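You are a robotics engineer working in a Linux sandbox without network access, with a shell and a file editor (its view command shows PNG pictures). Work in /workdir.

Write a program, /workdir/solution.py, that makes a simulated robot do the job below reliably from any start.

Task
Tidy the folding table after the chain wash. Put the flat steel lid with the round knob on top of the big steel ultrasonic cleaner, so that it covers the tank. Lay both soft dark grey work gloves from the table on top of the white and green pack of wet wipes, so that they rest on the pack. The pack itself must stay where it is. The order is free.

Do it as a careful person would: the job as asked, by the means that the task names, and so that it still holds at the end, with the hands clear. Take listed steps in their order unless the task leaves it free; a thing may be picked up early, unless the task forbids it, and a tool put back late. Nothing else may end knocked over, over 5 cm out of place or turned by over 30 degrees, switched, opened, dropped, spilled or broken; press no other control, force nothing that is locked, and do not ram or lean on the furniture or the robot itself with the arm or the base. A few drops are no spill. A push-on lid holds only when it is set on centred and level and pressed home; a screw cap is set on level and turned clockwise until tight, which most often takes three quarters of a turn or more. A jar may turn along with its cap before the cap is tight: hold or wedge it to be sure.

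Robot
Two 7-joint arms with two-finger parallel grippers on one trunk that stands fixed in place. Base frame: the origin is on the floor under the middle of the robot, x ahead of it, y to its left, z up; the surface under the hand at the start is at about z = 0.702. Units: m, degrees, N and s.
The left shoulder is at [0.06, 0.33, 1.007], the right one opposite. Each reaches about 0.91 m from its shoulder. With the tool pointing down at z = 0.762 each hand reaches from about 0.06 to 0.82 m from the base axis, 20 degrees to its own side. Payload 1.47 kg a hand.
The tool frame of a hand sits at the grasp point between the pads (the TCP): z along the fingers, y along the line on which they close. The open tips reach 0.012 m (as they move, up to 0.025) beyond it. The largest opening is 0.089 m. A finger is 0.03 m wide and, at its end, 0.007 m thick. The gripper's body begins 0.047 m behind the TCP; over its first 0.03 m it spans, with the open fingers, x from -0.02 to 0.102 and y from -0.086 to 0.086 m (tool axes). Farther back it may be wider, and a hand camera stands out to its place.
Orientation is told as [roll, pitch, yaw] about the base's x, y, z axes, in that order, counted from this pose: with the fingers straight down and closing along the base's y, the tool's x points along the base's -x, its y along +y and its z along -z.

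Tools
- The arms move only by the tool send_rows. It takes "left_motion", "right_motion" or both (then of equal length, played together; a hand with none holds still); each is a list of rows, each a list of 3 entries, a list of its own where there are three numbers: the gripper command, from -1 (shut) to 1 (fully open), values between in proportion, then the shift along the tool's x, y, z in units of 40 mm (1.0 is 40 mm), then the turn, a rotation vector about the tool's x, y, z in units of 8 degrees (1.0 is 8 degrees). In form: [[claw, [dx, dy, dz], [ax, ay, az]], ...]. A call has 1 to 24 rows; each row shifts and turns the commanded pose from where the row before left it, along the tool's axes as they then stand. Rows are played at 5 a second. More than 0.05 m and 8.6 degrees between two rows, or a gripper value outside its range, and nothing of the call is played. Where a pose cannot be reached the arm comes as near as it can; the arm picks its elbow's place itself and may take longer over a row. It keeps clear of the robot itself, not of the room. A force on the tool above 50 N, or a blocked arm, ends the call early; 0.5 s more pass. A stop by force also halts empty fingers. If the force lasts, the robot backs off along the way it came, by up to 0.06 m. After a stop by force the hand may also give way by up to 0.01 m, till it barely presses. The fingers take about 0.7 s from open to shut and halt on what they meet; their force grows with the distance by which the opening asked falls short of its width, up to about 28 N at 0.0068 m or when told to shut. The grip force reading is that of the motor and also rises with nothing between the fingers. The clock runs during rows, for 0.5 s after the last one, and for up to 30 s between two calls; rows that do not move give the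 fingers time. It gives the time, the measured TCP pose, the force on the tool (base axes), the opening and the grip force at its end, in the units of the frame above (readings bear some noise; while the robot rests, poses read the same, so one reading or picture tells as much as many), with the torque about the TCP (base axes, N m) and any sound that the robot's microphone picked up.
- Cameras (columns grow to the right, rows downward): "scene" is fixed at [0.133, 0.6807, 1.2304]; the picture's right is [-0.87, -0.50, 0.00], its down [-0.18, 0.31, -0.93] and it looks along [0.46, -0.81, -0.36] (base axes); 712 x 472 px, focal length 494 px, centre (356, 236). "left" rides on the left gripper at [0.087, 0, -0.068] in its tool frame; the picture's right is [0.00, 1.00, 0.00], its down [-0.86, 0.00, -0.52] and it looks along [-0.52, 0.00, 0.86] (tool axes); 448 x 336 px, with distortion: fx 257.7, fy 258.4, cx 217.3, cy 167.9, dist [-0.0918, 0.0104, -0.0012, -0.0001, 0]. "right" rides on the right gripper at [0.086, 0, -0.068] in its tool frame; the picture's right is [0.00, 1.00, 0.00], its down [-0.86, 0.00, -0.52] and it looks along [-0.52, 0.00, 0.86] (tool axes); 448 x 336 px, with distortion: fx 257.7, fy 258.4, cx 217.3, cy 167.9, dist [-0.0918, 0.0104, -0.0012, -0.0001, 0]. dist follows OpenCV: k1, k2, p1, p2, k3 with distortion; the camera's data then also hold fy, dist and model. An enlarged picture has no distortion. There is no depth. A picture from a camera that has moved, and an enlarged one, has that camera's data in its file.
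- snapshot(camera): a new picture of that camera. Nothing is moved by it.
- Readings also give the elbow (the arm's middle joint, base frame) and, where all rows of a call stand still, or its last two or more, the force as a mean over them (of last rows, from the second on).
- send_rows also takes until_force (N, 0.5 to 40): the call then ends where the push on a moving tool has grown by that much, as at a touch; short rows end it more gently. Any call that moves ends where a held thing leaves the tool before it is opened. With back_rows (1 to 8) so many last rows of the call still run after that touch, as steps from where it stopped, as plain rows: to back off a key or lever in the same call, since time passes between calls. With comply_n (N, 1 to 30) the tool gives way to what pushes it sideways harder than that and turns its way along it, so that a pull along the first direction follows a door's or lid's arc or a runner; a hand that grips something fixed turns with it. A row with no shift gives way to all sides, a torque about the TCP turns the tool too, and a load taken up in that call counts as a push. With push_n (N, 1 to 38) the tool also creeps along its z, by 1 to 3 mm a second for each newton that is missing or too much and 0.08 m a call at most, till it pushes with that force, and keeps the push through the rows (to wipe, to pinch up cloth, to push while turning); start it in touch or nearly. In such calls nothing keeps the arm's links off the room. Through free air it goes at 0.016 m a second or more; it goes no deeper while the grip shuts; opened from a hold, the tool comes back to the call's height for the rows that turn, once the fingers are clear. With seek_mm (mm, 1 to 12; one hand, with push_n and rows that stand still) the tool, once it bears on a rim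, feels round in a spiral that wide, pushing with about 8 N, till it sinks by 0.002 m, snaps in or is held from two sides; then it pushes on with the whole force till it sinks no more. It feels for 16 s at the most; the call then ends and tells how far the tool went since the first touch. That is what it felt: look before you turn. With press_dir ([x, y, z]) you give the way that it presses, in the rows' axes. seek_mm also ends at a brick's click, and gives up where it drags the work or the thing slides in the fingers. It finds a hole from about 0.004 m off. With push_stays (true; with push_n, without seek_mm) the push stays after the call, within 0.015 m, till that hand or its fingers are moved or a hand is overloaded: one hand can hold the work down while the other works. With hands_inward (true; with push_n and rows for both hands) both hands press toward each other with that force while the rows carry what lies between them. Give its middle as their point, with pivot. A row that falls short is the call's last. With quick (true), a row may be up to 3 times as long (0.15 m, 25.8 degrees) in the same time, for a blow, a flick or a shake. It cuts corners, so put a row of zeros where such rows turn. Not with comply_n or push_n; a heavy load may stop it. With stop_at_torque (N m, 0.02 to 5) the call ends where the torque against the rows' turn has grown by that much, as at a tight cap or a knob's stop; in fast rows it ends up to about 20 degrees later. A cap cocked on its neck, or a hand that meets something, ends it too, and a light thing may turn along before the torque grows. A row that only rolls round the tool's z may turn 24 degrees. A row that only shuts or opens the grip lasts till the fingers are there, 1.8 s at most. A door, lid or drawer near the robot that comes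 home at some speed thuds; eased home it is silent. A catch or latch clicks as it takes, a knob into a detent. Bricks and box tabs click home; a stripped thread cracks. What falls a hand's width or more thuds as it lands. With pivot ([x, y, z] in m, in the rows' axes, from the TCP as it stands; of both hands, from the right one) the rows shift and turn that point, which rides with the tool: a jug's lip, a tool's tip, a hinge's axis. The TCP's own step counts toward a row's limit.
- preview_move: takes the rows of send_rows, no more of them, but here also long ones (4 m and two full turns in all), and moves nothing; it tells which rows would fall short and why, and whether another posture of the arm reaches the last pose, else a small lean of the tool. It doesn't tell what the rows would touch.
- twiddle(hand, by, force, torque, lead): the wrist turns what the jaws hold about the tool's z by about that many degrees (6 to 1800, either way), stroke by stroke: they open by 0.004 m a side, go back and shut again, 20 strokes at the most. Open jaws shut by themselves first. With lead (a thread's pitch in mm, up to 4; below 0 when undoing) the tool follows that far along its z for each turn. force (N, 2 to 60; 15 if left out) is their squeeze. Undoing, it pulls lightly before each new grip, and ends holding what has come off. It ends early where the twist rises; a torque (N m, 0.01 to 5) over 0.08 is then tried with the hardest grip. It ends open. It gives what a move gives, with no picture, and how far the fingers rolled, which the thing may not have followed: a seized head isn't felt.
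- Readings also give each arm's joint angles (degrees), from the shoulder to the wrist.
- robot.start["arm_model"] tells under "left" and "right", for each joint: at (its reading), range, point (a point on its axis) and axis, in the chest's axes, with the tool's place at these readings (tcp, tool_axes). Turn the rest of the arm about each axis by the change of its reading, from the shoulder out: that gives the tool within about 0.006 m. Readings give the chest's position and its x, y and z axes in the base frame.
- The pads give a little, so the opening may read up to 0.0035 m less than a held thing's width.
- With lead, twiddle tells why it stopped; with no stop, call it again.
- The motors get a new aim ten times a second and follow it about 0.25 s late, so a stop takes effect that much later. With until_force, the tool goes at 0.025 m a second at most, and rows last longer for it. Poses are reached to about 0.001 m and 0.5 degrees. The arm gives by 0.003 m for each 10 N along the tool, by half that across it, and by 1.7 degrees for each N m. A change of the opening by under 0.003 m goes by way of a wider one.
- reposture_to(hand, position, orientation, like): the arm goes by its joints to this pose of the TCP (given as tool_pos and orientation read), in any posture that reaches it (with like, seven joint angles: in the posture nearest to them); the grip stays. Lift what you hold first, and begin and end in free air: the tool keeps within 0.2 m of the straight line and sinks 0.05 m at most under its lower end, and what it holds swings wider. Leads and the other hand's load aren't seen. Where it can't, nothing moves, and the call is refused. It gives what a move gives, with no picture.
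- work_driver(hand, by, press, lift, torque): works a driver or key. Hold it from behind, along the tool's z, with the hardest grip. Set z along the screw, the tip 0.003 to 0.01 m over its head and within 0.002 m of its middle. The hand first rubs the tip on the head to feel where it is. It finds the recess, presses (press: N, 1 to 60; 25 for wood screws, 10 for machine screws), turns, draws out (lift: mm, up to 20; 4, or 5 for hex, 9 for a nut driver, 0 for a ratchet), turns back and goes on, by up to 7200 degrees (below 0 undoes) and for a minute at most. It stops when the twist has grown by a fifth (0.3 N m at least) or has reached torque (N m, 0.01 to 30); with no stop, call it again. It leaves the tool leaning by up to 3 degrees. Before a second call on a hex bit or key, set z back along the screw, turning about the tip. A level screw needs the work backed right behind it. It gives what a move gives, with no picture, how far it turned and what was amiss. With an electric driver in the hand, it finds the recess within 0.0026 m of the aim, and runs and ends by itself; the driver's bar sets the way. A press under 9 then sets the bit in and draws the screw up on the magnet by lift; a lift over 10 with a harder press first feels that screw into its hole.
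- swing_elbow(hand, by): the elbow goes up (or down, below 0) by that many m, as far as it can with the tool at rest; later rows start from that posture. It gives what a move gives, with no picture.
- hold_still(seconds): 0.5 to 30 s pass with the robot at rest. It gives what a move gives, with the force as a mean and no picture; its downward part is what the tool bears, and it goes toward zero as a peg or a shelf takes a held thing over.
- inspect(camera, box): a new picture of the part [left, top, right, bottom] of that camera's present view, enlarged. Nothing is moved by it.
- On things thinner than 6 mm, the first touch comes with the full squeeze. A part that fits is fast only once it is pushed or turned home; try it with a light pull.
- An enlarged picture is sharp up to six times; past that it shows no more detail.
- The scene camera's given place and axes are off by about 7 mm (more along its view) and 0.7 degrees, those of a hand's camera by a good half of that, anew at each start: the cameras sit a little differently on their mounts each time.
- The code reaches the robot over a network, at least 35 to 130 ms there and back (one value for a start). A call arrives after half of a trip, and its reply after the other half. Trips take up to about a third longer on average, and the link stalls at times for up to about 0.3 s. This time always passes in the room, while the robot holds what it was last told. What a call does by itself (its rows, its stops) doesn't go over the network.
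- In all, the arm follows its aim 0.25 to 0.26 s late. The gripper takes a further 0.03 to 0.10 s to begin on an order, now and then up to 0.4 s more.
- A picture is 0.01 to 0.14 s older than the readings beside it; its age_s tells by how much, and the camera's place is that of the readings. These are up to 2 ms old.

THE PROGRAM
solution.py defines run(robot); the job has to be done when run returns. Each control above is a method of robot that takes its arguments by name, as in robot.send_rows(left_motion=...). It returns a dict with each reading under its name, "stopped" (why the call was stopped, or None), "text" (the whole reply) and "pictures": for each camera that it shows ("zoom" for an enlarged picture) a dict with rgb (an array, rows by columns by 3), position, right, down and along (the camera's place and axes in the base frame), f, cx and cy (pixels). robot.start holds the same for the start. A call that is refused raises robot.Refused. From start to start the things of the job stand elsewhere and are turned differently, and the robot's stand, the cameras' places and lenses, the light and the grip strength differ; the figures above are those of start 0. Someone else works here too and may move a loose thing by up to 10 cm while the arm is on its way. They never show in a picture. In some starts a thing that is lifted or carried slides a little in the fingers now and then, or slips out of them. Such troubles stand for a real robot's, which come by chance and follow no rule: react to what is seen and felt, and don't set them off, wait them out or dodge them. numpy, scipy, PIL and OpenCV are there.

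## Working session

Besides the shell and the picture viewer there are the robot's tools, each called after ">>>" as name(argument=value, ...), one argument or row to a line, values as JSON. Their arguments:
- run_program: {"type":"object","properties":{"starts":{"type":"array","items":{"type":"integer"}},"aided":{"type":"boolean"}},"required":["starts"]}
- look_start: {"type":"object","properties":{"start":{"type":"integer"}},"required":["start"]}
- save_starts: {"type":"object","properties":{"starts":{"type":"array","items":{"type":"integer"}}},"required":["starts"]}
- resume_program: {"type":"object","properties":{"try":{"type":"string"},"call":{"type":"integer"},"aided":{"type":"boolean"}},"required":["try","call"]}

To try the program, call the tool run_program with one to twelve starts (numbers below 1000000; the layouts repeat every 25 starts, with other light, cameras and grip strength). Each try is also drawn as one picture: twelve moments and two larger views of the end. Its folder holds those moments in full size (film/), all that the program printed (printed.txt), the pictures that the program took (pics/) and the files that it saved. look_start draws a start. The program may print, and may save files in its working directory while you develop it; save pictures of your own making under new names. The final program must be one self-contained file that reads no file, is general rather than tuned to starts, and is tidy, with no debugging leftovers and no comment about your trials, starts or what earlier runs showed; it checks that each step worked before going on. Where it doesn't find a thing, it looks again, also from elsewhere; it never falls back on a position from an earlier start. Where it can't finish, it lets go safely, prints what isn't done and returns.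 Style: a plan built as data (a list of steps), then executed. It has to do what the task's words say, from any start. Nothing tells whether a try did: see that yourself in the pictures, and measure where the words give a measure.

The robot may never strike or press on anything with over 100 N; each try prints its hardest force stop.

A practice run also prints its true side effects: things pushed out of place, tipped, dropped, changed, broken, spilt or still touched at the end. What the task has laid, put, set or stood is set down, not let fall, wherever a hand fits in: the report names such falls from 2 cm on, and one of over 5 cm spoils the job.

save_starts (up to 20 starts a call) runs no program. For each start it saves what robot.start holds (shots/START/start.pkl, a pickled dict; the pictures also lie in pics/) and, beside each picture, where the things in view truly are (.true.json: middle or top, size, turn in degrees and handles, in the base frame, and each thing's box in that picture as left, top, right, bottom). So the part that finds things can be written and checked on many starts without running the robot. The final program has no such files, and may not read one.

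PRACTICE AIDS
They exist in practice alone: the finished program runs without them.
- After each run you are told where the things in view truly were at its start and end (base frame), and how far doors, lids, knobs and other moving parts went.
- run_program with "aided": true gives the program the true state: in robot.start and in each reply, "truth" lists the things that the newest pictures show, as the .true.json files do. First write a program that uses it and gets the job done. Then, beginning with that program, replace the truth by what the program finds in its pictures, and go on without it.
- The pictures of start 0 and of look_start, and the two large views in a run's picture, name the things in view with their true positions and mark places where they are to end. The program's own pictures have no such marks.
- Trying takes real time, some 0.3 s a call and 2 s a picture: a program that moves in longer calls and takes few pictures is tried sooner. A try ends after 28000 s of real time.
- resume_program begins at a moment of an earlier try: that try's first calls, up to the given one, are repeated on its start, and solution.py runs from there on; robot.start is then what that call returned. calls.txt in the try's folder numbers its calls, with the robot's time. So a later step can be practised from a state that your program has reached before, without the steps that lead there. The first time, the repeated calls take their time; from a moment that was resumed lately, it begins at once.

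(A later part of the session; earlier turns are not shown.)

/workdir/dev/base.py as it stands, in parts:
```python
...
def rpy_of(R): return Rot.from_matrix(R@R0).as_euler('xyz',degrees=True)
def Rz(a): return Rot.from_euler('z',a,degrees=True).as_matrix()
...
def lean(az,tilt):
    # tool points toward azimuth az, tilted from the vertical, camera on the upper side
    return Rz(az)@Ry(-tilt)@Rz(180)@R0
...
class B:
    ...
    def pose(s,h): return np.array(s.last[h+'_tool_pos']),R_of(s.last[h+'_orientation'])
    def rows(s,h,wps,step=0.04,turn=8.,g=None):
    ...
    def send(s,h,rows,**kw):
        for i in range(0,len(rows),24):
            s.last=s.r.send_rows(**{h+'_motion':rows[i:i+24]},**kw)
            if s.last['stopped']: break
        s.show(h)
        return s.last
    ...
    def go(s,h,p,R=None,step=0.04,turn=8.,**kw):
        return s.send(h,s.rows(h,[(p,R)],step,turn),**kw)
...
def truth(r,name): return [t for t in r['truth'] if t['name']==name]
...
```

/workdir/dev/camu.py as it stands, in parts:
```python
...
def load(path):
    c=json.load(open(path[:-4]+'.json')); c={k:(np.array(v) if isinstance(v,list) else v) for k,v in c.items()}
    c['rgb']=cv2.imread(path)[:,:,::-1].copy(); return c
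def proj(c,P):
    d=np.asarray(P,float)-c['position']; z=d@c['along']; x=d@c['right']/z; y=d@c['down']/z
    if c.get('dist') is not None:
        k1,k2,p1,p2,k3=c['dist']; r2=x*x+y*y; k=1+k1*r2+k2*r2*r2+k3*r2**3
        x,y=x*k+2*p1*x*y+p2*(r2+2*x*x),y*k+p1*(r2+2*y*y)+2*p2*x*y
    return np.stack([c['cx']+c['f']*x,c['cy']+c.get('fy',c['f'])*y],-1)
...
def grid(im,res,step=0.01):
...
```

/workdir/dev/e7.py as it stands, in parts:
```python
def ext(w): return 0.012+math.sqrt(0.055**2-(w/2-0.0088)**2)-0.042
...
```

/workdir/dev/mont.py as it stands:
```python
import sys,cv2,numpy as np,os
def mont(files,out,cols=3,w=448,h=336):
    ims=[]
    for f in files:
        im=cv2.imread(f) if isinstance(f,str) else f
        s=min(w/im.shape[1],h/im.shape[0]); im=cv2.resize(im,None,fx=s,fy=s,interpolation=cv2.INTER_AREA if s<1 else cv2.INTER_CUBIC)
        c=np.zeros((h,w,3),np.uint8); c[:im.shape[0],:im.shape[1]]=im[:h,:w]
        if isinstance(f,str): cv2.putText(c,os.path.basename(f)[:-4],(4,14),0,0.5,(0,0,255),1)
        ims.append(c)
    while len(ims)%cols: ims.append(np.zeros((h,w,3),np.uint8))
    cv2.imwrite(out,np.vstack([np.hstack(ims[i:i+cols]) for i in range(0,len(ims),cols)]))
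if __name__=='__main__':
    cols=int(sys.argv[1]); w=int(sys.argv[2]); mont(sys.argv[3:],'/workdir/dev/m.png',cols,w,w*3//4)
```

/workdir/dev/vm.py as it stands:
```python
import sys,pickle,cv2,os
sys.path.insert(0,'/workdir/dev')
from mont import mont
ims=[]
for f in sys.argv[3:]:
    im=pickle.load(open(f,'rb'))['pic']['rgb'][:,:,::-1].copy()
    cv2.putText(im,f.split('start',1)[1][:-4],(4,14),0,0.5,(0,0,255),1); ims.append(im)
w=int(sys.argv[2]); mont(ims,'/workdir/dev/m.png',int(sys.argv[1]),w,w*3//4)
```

View /workdir/dev/m.png

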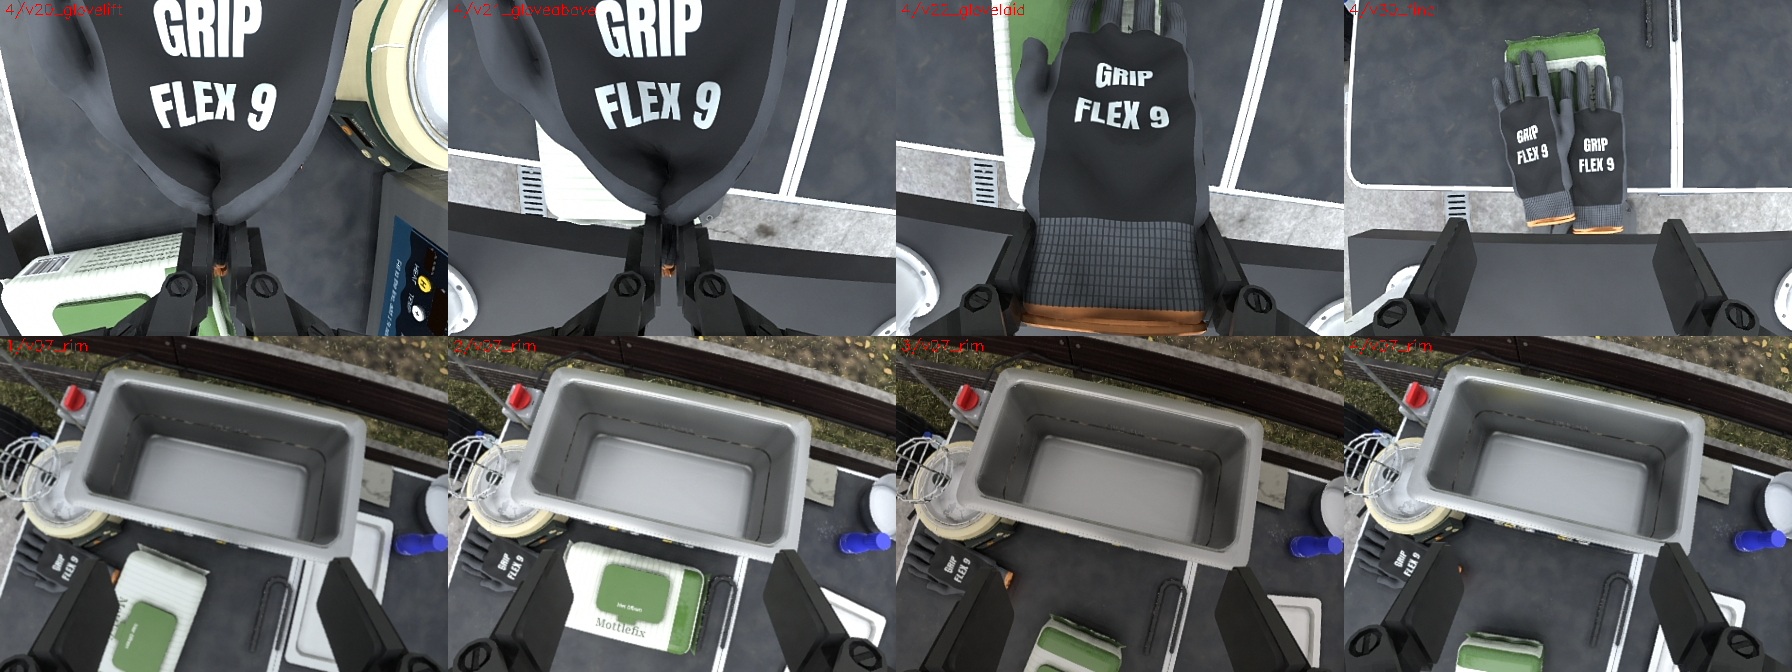

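```bash
cd /workdir; grep -n "" runs/009_start3/calls.txt | sed -n 20,34p | cut -d: -f2 | tr '\n' ';'; grep -A3 "# lidabove" runs/009_start3/printed.txt | cut -c1-120; cat > dev/e8.py <<'E'
def run(robot):
    b=B(robot); b.grip['right']=-1; b.show=lambda h:None; h='right'
    b.last=robot.hold_still(seconds=0.5)
    p,R=b.pose(h); z0=p[2]
    b.go(h,p+[0,0,0.016],R); print(p,b.pose(h)[0])
    for dx,dy,da in [(0,0,0),(2,0,0),(4,0,0),(-2,0,0),(-4,0,0),(0,2,0),(0,4,0),(0,6,0),(0,-2,0),(0,-4,0),(0,-6,0),(0,0,1),(0,0,2),(0,0,-1),(0,0,-2),(0,0,0)]:
        q=p+[dx/1000,dy/1000,0]; R1=Rz(da)@R
        b.go(h,q+[0,0,0.014],R1); b.go(h,q+[0,0,0.014],R1)
        b.go(h,q-[0,0,0.006],R1,step=0.002,until_force=4)
        L=b.last=robot.hold_still(seconds=0.5)
        t=truth(L,'steel lid')[0]; e=b.pose(h)
        print((dx,dy,da),np.round((e[0]-p)*1000,1),round(rpy_of(e[1])[2]-rpy_of(R)[2],1),'F',L['right_ft_force'],'T',L['right_wrist_torque'],t['centre'],t['yaw'],t['tilt'],t['foot_top_z'])
        b.go(h,q+[0,0,0.014],R1)
E
cat dev/base.py dev/e8.py > solution.py
```

```text
20 25.5 s send_rows;21 25.6 s snapshot;22 27.1 s send_rows;23 27.2 s snapshot;24 28.9 s send_rows;25 32.7 s send_rows;26 32.8 s snapshot;27 34.8 s send_rows;28 34.9 s snapshot;29 36.4 s send_rows;30 38.7 s send_rows;31 38.8 s snapshot;32 40.4 s send_rows;33 41.5 s send_rows;34 43.6 s send_rows;# lidabove 34.8 [('steel', [0.72, -0.06, 0.998], 2.0, 0), ('work ', [0.506, 0.204, 0.726], None, None), ('wet w', [0.343
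right 36.4 [0.7155, -0.0638, 1.0219] [0.0, 20.1, -119.7] F [-0.1, 0.3, -3.7] T [-0.06, 0.02, -0.02] w 0.0237 27.9 q [31.
right 38.7 [0.7153, -0.0655, 0.9937] [0.2, 19.9, -120.0] F [0.1, 0.3, -2.6] T [-0.04, -0.24, 0.04] w 0.0237 27.6 q [32.7
# liddown 38.7 [('steel', [0.717, -0.062, 0.97], 2.0, 0), ('work ', [0.506, 0.204, 0.726], None, None), ('wet w', [0.343
```

>>> resume_program(
  try="runs/009_start3",
  call=31,
  aided=true,
)

```text
start 3: the program ran to its end; ended at 133 s after 82 calls; force stops 0; side effects: cleaner cover is still touched; picture: runs/010_start3/film.png
truly, at the start (base frame, m): steel lid middle [0.459, -0.474, 0.716], turned -81.0 degrees; cleaner rim top [0.718, -0.061, 0.964], turned -88.0 degrees; work glove middle [0.506, 0.204, 0.726]; wet wipes pack middle [0.343, -0.062, 0.744], turned -7.0 degrees; work glove middle [0.501, 0.212, 0.71]; wire dipping basket middle [0.655, 0.209, 0.97], turned -90.0 degrees; wipes flap middle [0.352, -0.052, 0.791], turned to -0.0 degrees (shut 0.0, open 150.0); time button middle [0.635, -0.125, 0.802], slid to -0.0 (shut 0.0, open 0.002); twenty-four chain link middle [0.469, -0.247, 0.705], turned to -0.0 degrees (shut 0.0, open 80.0); length of bicycle chain middle [0.456, -0.2, 0.705], turned 0.0 degrees; twenty-three chain link middle [0.482, -0.247, 0.705], turned to 0.0 degrees (shut 0.0, open 80.0); three chain link middle [0.482, -0.2, 0.705], turned to -0.0 degrees (shut 0.0, open 80.0); twenty-one chain link middle [0.507, -0.247, 0.705], turned to 0.0 degrees (shut 0.0, open 80.0); run button middle [0.634, -0.088, 0.802], slid to -0.0 (shut 0.0, open 0.002); five chain link middle [0.507, -0.2, 0.705], turned to -0.0 degrees (shut 0.0, open 80.0); nineteen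 chain link middle [0.533, -0.247, 0.705], turned to -0.0 degrees (shut 0.0, open 80.0)
truly, at the end (base frame, m): steel lid middle [0.716, -0.063, 0.984], turned 4.0 degrees; cleaner rim top [0.718, -0.061, 0.964], turned -88.0 degrees; work glove middle [0.506, 0.204, 0.726]; wet wipes pack middle [0.343, -0.062, 0.744], turned -7.0 degrees; work glove middle [0.501, 0.212, 0.71]; ultrasonic cleaner middle [0.719, -0.079, 0.833], turned -88.0 degrees; run button middle [0.634, -0.088, 0.802], slid to -0.0 (shut 0.0, open 0.002); temperature button middle [0.632, -0.031, 0.802], slid to -0.0 (shut 0.0, open 0.002); time button middle [0.635, -0.125, 0.802], slid to -0.0 (shut 0.0, open 0.002); heat button middle [0.631, 0.007, 0.802], slid to -0.0 (shut 0.0, open 0.002); drain valve middle [0.743, -0.244, 0.787], turned to 0.0 degrees (shut 0.0, open 90.0); wire dipping basket middle [0.655, 0.209, 0.97], turned -90.0 degrees; dome lid middle [0.655, 0.209, 0.833], turned -90.0 degrees; nine chain link middle [0.558, -0.2, 0.705], turned to -0.0 degrees (shut 0.0, open 80.0); fifteen chain link middle [0.582, -0.244, 0.705], turned to -0.0 degrees (shut 0.0, open 80.0); seven chain link middle [0.533, -0.2, 0.705], turned to -0.0 degrees (shut 0.0, open 80.0)
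truly, parts that move: wipes flap turns from 0 (shut) to 150 (open) degrees: -0 at the start, -0 to -0 on the way, -0 at the end; time button slides from 0 (shut) to 2 (open) mm: -0 at the start, -0 to -0 on the way, -0 at the end; twenty-four chain link turns from 0 (shut) to 80 (open) degrees: -0 at the start, -0 to -0 on the way, -0 at the end; twenty-three chain link turns from 0 (shut) to 80 (open) degrees: 0 at the start, 0 to 0 on the way, 0 at the end; three chain link turns from 0 (shut) to 80 (open) degrees: -0 at the start, -0 to -0 on the way, -0 at the end; twenty-one chain link turns from 0 (shut) to 80 (open) degrees: 0 at the start, 0 to 0 on the way, 0 at the end; run button slides from 0 (shut) to 2 (open) mm: -0 at the start, -0 to -0 on the way, -0 at the end; five chain link turns from 0 (shut) to 80 (open) degrees: -0 at the start, -0 to -0 on the way, -0 at the end
[ 0.7149 -0.0655  0.9938] [ 0.7147 -0.0656  1.0085]
(0, 0, 0) [-0.7  0.8  5.6] 0.1 F [-0.5, -0.4, -3.2] T [0.07, 0.01, -0.04] [0.716, -0.061, 0.975] 2.0 0 [0.961, 0.989]
(2, 0, 0) [ 2.1 -1.   0. ] -0.2 F [-0.8, -0.1, -2.5] T [0.08, 0.04, 0.03] [0.719, -0.063, 0.97] 2.0 0 [0.955, 0.984]
(4, 0, 0) [3.9 0.9 6.3] 0.3 F [0.1, 0.0, -1.3] T [-0.1, -0.1, -0.01] [0.721, -0.061, 0.976] 3.0 1 [0.96, 0.991]
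(-2, 0, 0) [-1.4 -0.7  6.9] -0.2 F [-0.6, -0.6, -2.1] T [0.02, 0.03, 0.07] [0.716, -0.062, 0.977] 2.0 0 [0.963, 0.991]
(-4, 0, 0) [-4.8 -0.6  8. ] -0.1 F [0.3, 0.6, -1.3] T [0.01, 0.09, 0.02] [0.712, -0.062, 0.978] 3.0 0 [0.963, 0.992]
(0, 2, 0) [-0.2  2.1  0. ] -0.3 F [3.4, -0.2, -2.2] T [0.03, -0.02, 0.0] [0.717, -0.06, 0.97] 2.0 0 [0.955, 0.984]
(0, 4, 0) [0.7 3.1 3.4] -0.2 F [0.0, 0.1, -1.7] T [0.03, 0.09, -0.04] [0.718, -0.059, 0.973] 2.0 1 [0.955, 0.99]
(0, 6, 0) [0.5 6.4 3.7] -0.3 F [0.1, -0.2, -2.0] T [0.06, 0.01, -0.02] [0.717, -0.055, 0.974] 2.0 1 [0.956, 0.992]
(0, -2, 0) [-0.5 -2.5  7.4] -0.1 F [-0.2, 0.5, -3.5] T [0.03, 0.02, -0.02] [0.716, -0.064, 0.977] 3.0 0 [0.962, 0.991]
(0, -4, 0) [ 0.5 -5.   7.4] -0.1 F [0.6, -0.5, -2.3] T [-0.09, -0.02, 0.02] [0.717, -0.067, 0.977] 3.0 0 [0.962, 0.992]
(0, -6, 0) [-0.2 -6.   7.5] 0.3 F [0.6, -0.6, -2.1] T [-0.03, 0.03, 0.0] [0.717, -0.068, 0.977] 3.0 0 [0.962, 0.992]
(0, 0, 1) [-0.2  0.   7.8] 1.3 F [0.2, 0.2, -2.9] T [0.03, 0.06, 0.04] [0.717, -0.062, 0.978] 4.0 0 [0.963, 0.992]
(0, 0, 2) [-0.3  0.3  8.5] 1.9 F [0.5, -0.9, -2.8] T [-0.05, -0.02, -0.03] [0.717, -0.062, 0.978] 5.0 0 [0.964, 0.992]
(0, 0, -1) [-0.6  1.1  6.4] -1.4 F [-0.5, -0.9, -2.9] T [0.0, 0.01, -0.03] [0.716, -0.061, 0.976] 2.0 1 [0.961, 0.991]
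(0, 0, -2) [ 0.7 -0.5 -0.1] -2.1 F [0.3, -0.3, -1.9] T [-0.04, -0.07, 0.01] [0.718, -0.062, 0.97] 2.0 0 [0.955, 0.984]
(0, 0, 0) [ 0.3 -0.5  7.9] 0.0 F [0.0, 0.6, -1.8] T [0.06, 0.06, 0.02] [0.717, -0.062, 0.978] 5.0 0 [0.963, 0.992]
```

```bash
cd /workdir; cat > dev/e8.py <<'E'
def wrap(a,p=360): return (a+p/2)%p-p/2
def run(robot):
    b=B(robot); b.grip['right']=-1; b.show=lambda h:None; h='right'
    b.last=robot.hold_still(seconds=0.5)
    p,R=b.pose(h); z0=p[2]; C=np.array([0.718,-0.061,0.983])
    b.go(h,p+[0,0,0.016],R)
    for mode in ['seek','wiggle']:
      for dx,dy,da in [(4,0,0),(-4,2,0),(0,-5,0),(0,0,2),(3,3,-2)]:
        t=truth(b.last,'steel lid')[0]; p,R=b.pose(h)
        q=p+C-t['centre']+[dx/1000,dy/1000,0]; R1=Rz(da+wrap(2-t['yaw'],180))@R
        b.go(h,q,R1)
        b.go(h,q-[0,0,0.02],R1,step=0.002,until_force=4)
        t0=truth(b.last,'steel lid')[0]; T0=b.last['time_s']
        p,R=b.pose(h); dn=list(map(float,R.T@[0,0,-1]))
        if mode=='seek':
            L=b.send(h,[[-1,[0,0,0],[0,0,0]]]*3,push_n=6,seek_mm=7,press_dir=dn)
        else:
            w=[(p,R)]*2
            for k in range(1,21):
                r=0.0055*min(1,k/14); a=k*math.radians(52)
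                w.append((p+[r*math.cos(a),r*math.sin(a),0],Rz(2*math.sin(k*1.3))@R))
            L=b.send(h,b.rows(h,w),push_n=3,press_dir=dn,comply_n=4)
        t=truth(L,'steel lid')[0]; e=b.pose(h)
        print(mode,(dx,dy,da),t0['centre'],t0['yaw'],'->',t['centre'],t['yaw'],t['tilt'],'z',round((e[0][2]-z0)*1000,1),'F',L['right_ft_force'],'T',L['right_wrist_torque'],round(L['time_s']-T0,1),(L['stopped'] or '')[:110])
        b.go(h,e[0]+[0,0,0.018],e[1])
    print([k for k in L if not k.startswith(('left','right','chest'))])
E
cat dev/base.py dev/e8.py > solution.py
```

```text
(no output)
```

>>> resume_program(
  try="runs/009_start3",
  call=31,
  aided=true,
)

```text
start 3: the program ran to its end; ended at 142 s after 42 calls; force stops 0; side effects: cleaner cover is still touched; picture: runs/011_start3/film.png
truly, at the start (base frame, m): steel lid middle [0.459, -0.474, 0.716], turned -81.0 degrees; cleaner rim top [0.718, -0.061, 0.964], turned -88.0 degrees; work glove middle [0.506, 0.204, 0.726]; wet wipes pack middle [0.343, -0.062, 0.744], turned -7.0 degrees; work glove middle [0.501, 0.212, 0.71]; wire dipping basket middle [0.655, 0.209, 0.97], turned -90.0 degrees; wipes flap middle [0.352, -0.052, 0.791], turned to -0.0 degrees (shut 0.0, open 150.0); time button middle [0.635, -0.125, 0.802], slid to -0.0 (shut 0.0, open 0.002); twenty-four chain link middle [0.469, -0.247, 0.705], turned to -0.0 degrees (shut 0.0, open 80.0); length of bicycle chain middle [0.456, -0.2, 0.705], turned 0.0 degrees; twenty-three chain link middle [0.482, -0.247, 0.705], turned to 0.0 degrees (shut 0.0, open 80.0); three chain link middle [0.482, -0.2, 0.705], turned to -0.0 degrees (shut 0.0, open 80.0); twenty-one chain link middle [0.507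, -0.247, 0.705], turned to 0.0 degrees (shut 0.0, open 80.0); run button middle [0.634, -0.088, 0.802], slid to -0.0 (shut 0.0, open 0.002); five chain link middle [0.507, -0.2, 0.705], turned to -0.0 degrees (shut 0.0, open 80.0); nineteen chain link middle [0.533, -0.247, 0.705], turned to -0.0 degrees (shut 0.0, open 80.0)
truly, at the end (base frame, m): steel lid middle [0.723, -0.062, 0.987], turned 2.0 degrees; cleaner rim top [0.718, -0.061, 0.964], turned -88.0 degrees; work glove middle [0.506, 0.204, 0.726]; wet wipes pack middle [0.343, -0.062, 0.744], turned -7.0 degrees; work glove middle [0.501, 0.212, 0.71]; ultrasonic cleaner middle [0.719, -0.079, 0.833], turned -88.0 degrees; drain valve middle [0.743, -0.244, 0.787], turned to 0.0 degrees (shut 0.0, open 90.0); wire dipping basket middle [0.655, 0.209, 0.97], turned -90.0 degrees; hotter button middle [0.596, 0.124, 0.765], slid to -0.0 (shut 0.0, open 0.002); dome lid middle [0.655, 0.209, 0.833], turned -90.0 degrees; cooler button middle [0.596, 0.124, 0.733], slid to -0.0 (shut 0.0, open 0.002); melter power button middle [0.572, 0.151, 0.735], slid to -0.0 (shut 0.0, open 0.002); wax melter middle [0.664, 0.208, 0.89], turned -90.0 degrees; wipes flap middle [0.352, -0.052, 0.791], turned to -0.0 degrees (shut 0.0, open 150.0); greasy rag middle [0.848, -0.355, 0.707]
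truly, parts that move: wipes flap turns from 0 (shut) to 150 (open) degrees: -0 at the start, -0 to -0 on the way, -0 at the end; time button slides from 0 (shut) to 2 (open) mm: -0 at the start, -0 to -0 on the way, -0 at the end; twenty-four chain link turns from 0 (shut) to 80 (open) degrees: -0 at the start, -0 to -0 on the way, -0 at the end; twenty-three chain link turns from 0 (shut) to 80 (open) degrees: 0 at the start, 0 to 0 on the way, 0 at the end; three chain link turns from 0 (shut) to 80 (open) degrees: -0 at the start, -0 to -0 on the way, -0 at the end; twenty-one chain link turns from 0 (shut) to 80 (open) degrees: 0 at the start, 0 to 0 on the way, 0 at the end; run button slides from 0 (shut) to 2 (open) mm: -0 at the start, -0 to -0 on the way, -0 at the end; five chain link turns from 0 (shut) to 80 (open) degrees: -0 at the start, -0 to -0 on the way, -0 at the end
seek (4, 0, 0) [0.723, -0.061, 0.976] 2.0 -> [0.717, -0.059, 0.97] 2.0 0 z -0.1 F [0.8, -0.3, -1.2] T [0.05, 0.05, 0.09] 8.0 stopped in row 3 (right hand): it sank and bears again, or is held from two sides; the commanded pose is now t
seek (-4, 2, 0) [0.715, -0.059, 0.977] 2.0 -> [0.717, -0.061, 0.969] 2.0 0 z -0.2 F [0.4, -1.0, 0.0] T [0.1, 0.14, 0.06] 7.9 stopped in row 3 (right hand): it sank and bears again, or is held from two sides; the commanded pose is now t
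seek (0, -5, 0) [0.719, -0.066, 0.974] 2.0 -> [0.717, -0.064, 0.972] 2.0 1 z 2.9 F [0.7, 0.5, 0.3] T [-0.04, 0.02, 0.03] 8.2 stopped in row 3 (right hand): it sank and bears again, or is held from two sides; the commanded pose is now t
seek (0, 0, 2) [0.719, -0.06, 0.978] 4.0 -> [0.717, -0.064, 0.972] 2.0 1 z 2.7 F [0.9, -0.5, -0.7] T [0.06, 0.11, -0.05] 7.2 stopped in row 3 (right hand): it sank and bears again, or is held from two sides; the commanded pose is now t
seek (3, 3, -2) [0.722, -0.058, 0.977] 1.0 -> [0.719, -0.06, 0.97] 2.0 0 z -0.3 F [-0.3, 0.7, -2.4] T [-0.01, 0.0, -0.02] 3.7 stopped in row 3 (right hand): it sank and bears again, or is held from two sides; the commanded pose is now t
wiggle (4, 0, 0) [0.723, -0.061, 0.974] 2.0 -> [0.719, -0.063, 0.97] 2.0 0 z 0.1 F [-11.8, -1.2, 0.3] T [-0.03, 0.1, -0.13] 5.0 
wiggle (-4, 2, 0) [0.715, -0.059, 0.976] 2.0 -> [0.719, -0.062, 0.97] 2.0 0 z 0.4 F [-12.8, -3.6, 0.4] T [-0.04, 0.18, -0.13] 5.0 
wiggle (0, -5, 0) [0.717, -0.067, 0.976] 2.0 -> [0.719, -0.063, 0.97] 2.0 0 z 0.9 F [-12.3, -1.7, 0.0] T [0.0, 0.18, -0.23] 5.0 
wiggle (0, 0, 2) [0.717, -0.061, 0.977] 4.0 -> [0.719, -0.062, 0.97] 2.0 0 z 0.8 F [-12.8, -3.9, 3.1] T [0.05, 0.23, -0.15] 5.0 
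wiggle (3, 3, -2) [0.722, -0.058, 0.977] 0.0 -> [0.719, -0.063, 0.97] 2.0 0 z 0.5 F [-13.5, -4.4, 2.2] T [0.02, 0.2, -0.16] 5.0 
['stopped', 'text', 'time_s', 'truth', 'pictures']
```

```bash
cd /workdir
cat > /tmp/a.py <<'E'
import sys,pickle; sys.path.insert(0,'/workdir/dev')
from camu import *
def rr(c,ctr,yaw,z,half,res):
    n=int(2*half[0]/res); m=int(2*half[1]/res); a=np.radians(yaw)
    U=(np.arange(n)+.5)*res-half[0]; V=half[1]-(np.arange(m)+.5)*res
    U,V=np.meshgrid(U,V)
    P=np.stack([ctr[0]+U*np.cos(a)-V*np.sin(a),ctr[1]+U*np.sin(a)+V*np.cos(a),U*0+z],-1)
    uv=proj(c,P).astype(np.float32); return cv2.remap(c['rgb'],uv[...,0],uv[...,1],cv2.INTER_CUBIC)
def L(s,f):
    import glob; d=pickle.load(open(glob.glob(f'/workdir/runs/009_start{s}/v{f:02d}_*')[0],'rb')); return d['pic'],{t['name']:t for t in d['truth']},[t for t in d['truth'] if t['name']=='work glove']
res=0.0006; H=(0.18,0.105); out=[]
for s in (1,3):
    c,T,_=L(s,7); out.append(grid(rr(c,T['cleaner rim']['top'],-88,0.964,H,res),res))
c,T,_=L(3,15); out.append(grid(rr(c,T['cleaner rim']['top'],-88,0.9655,H,res),res))
c,T,_=L(4,16); out.append(grid(rr(c,T['wet wipes pack']['centre'],T['wet wipes pack']['yaw'],0.79,H,res),res))
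c,T,G=L(4,17); out.append(grid(rr(c,G[0]['centre'],85,0.73,H,res),res))
c,T,G=L(3,24); g=min(G,key=lambda g:g['top_z']); out.append(grid(rr(c,g['centre'],95,0.714,H,res),res))
cv2.imwrite('/workdir/dev/m.png',np.vstack([np.hstack(out[:3]),np.hstack(out[3:])])[:,:,::-1])
E
python3 /tmp/a.py
```

```text
(no output)
```

View /workdir/dev/m.png

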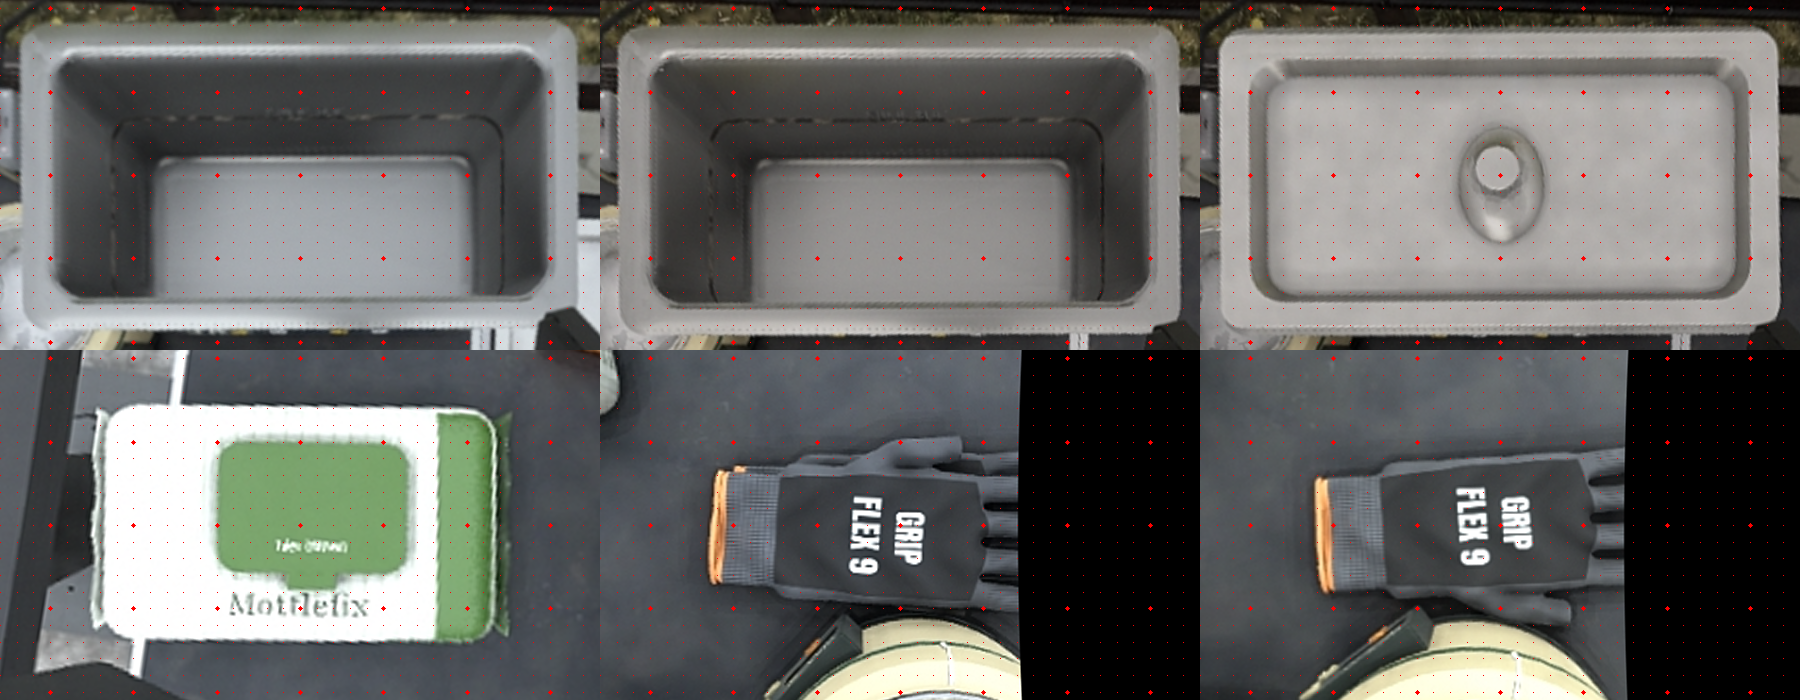

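```bash
cd /workdir && ls dev runs && cat dev/base.py
```

```text
dev:
base.py
camu.py
e1.py
e2.py
e3.py
e4.py
e5.py
e6.py
e7.py
e8.py
h_left0.png
h_left12.png
h_right0.png
h_right12.png
hands.py
kin.py
m.png
mont.py
sc0.png
sc18.png
sc9.png
summ.py
vm.py

runs:
003_start0
004_start0
005_start0
006_start4
007_start4
008_start4
009_start1
009_start2
009_start3
009_start4
010_start3
011_start3
import math, pickle, time
import numpy as np, cv2
from scipy.spatial.transform import Rotation as Rot
R0=np.diag([-1.,1.,-1.])
def R_of(rpy): return Rot.from_euler('xyz',rpy,degrees=True).as_matrix()@R0
def rpy_of(R): return Rot.from_matrix(R@R0).as_euler('xyz',degrees=True)
def Rz(a): return Rot.from_euler('z',a,degrees=True).as_matrix()
def Ry(a): return Rot.from_euler('y',a,degrees=True).as_matrix()
def lean(az,tilt):
    # tool points toward azimuth az, tilted from the vertical, camera on the upper side
    return Rz(az)@Ry(-tilt)@Rz(180)@R0
def lean0(az,tilt):
    return Rz(az)@Ry(-tilt)@R0
class B:
    def __init__(s,robot):
        s.r=robot; s.last=robot.start; s.grip={'left':1.,'right':1.}; s.n=0
    def pose(s,h): return np.array(s.last[h+'_tool_pos']),R_of(s.last[h+'_orientation'])
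    def rows(s,h,wps,step=0.04,turn=8.,g=None):
        p,R=s.pose(h); rows=[]
        g=s.grip[h] if g is None else g
        for p1,R1 in wps:
            p1=np.array(p1,float); R1=R if R1 is None else R1
            rv=Rot.from_matrix(R.T@R1).as_rotvec(degrees=True)
            n=max(1,int(math.ceil(max(np.linalg.norm(p1-p)/step,np.linalg.norm(rv)/turn))))
            d=(p1-p)/n
            for i in range(n):
                rows.append([g,list(map(float,R.T@d/0.04)),list(map(float,rv/n/8))])
                R=R@Rot.from_rotvec(rv/n,degrees=True).as_matrix()
            p=p1
        return rows
    def send(s,h,rows,**kw):
        for i in range(0,len(rows),24):
            s.last=s.r.send_rows(**{h+'_motion':rows[i:i+24]},**kw)
            if s.last['stopped']: break
        s.show(h)
        return s.last
    def show(s,h):
        L=s.last
        print(h,L['time_s'],L[h+'_tool_pos'],L[h+'_orientation'],'F',L[h+'_ft_force'],'T',L[h+'_wrist_torque'],'w',L[h+'_gripper_width'],L[h+'_grasp_force'],'q',L[h+'_joint angles'],L['stopped'],list(L.get('pictures',{})))
    def go(s,h,p,R=None,step=0.04,turn=8.,**kw):
        return s.send(h,s.rows(h,[(p,R)],step,turn),**kw)
    def claw(s,h,g,n=2,**kw):
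        s.grip[h]=g
        return s.send(h,[[g,[0,0,0],[0,0,0]]]*n,**kw)
    def rep(s,h,p,R,like=None):
        kw={} if like is None else {'like':list(map(float,like))}
        s.last=s.r.reposture_to(hand=h,position=list(map(float,p)),orientation=list(map(float,rpy_of(R))),**kw); s.show(h)
    def snap(s,c,name=None):
        r=s.r.snapshot(camera=c); 
        if name: pickle.dump(r,open(name+'.pkl','wb'))
        return r
    def zoom(s,c,box,name=None):
        r=s.r.inspect(camera=c,box=box)
        if name: pickle.dump(r,open(name+'.pkl','wb'))
        return r
def truth(r,name): return [t for t in r['truth'] if t['name']==name]
def project(c,P):
    d=np.asarray(P,float)-c['position']; z=d@c['along']; x=d@c['right']/z; y=d@c['down']/z
    if c.get('dist') is not None:
        k1,k2,p1,p2,k3=c['dist']; r2=x*x+y*y; k=1+k1*r2+k2*r2*r2+k3*r2**3
        x,y=x*k+2*p1*x*y+p2*(r2+2*x*x),y*k+p1*(r2+2*y*y)+2*p2*x*y
    return np.stack([c['cx']+c['f']*x,c['cy']+c.get('fy',c['f'])*y],-1)
def sz(b,P,half=0.1,cam='scene'):
    if cam=='scene' and not hasattr(b,'sc'): b.sc=b.r.start['pictures'].get('scene') or b.snap('scene')['pictures']['scene']
    c=b.sc if cam=='scene' else b.snap(cam)['pictures'][cam]
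    u,v=project(c,P); h=c['f']*half/((np.asarray(P)-c['position'])@c['along'])
    H,W=c['rgb'].shape[:2]
    box=[int(max(0,u-h)),int(max(0,v-h*.75)),int(min(W,u+h)),int(min(H,v+h*.75))]
    try: return b.zoom(cam,box)
    except b.r.Refused as e: print('refused',e)

def gl(r):
    for t in r['truth']:
        if t['name']=='work glove': print('   G',t['centre'],t['corners'],t['top_z'])
```

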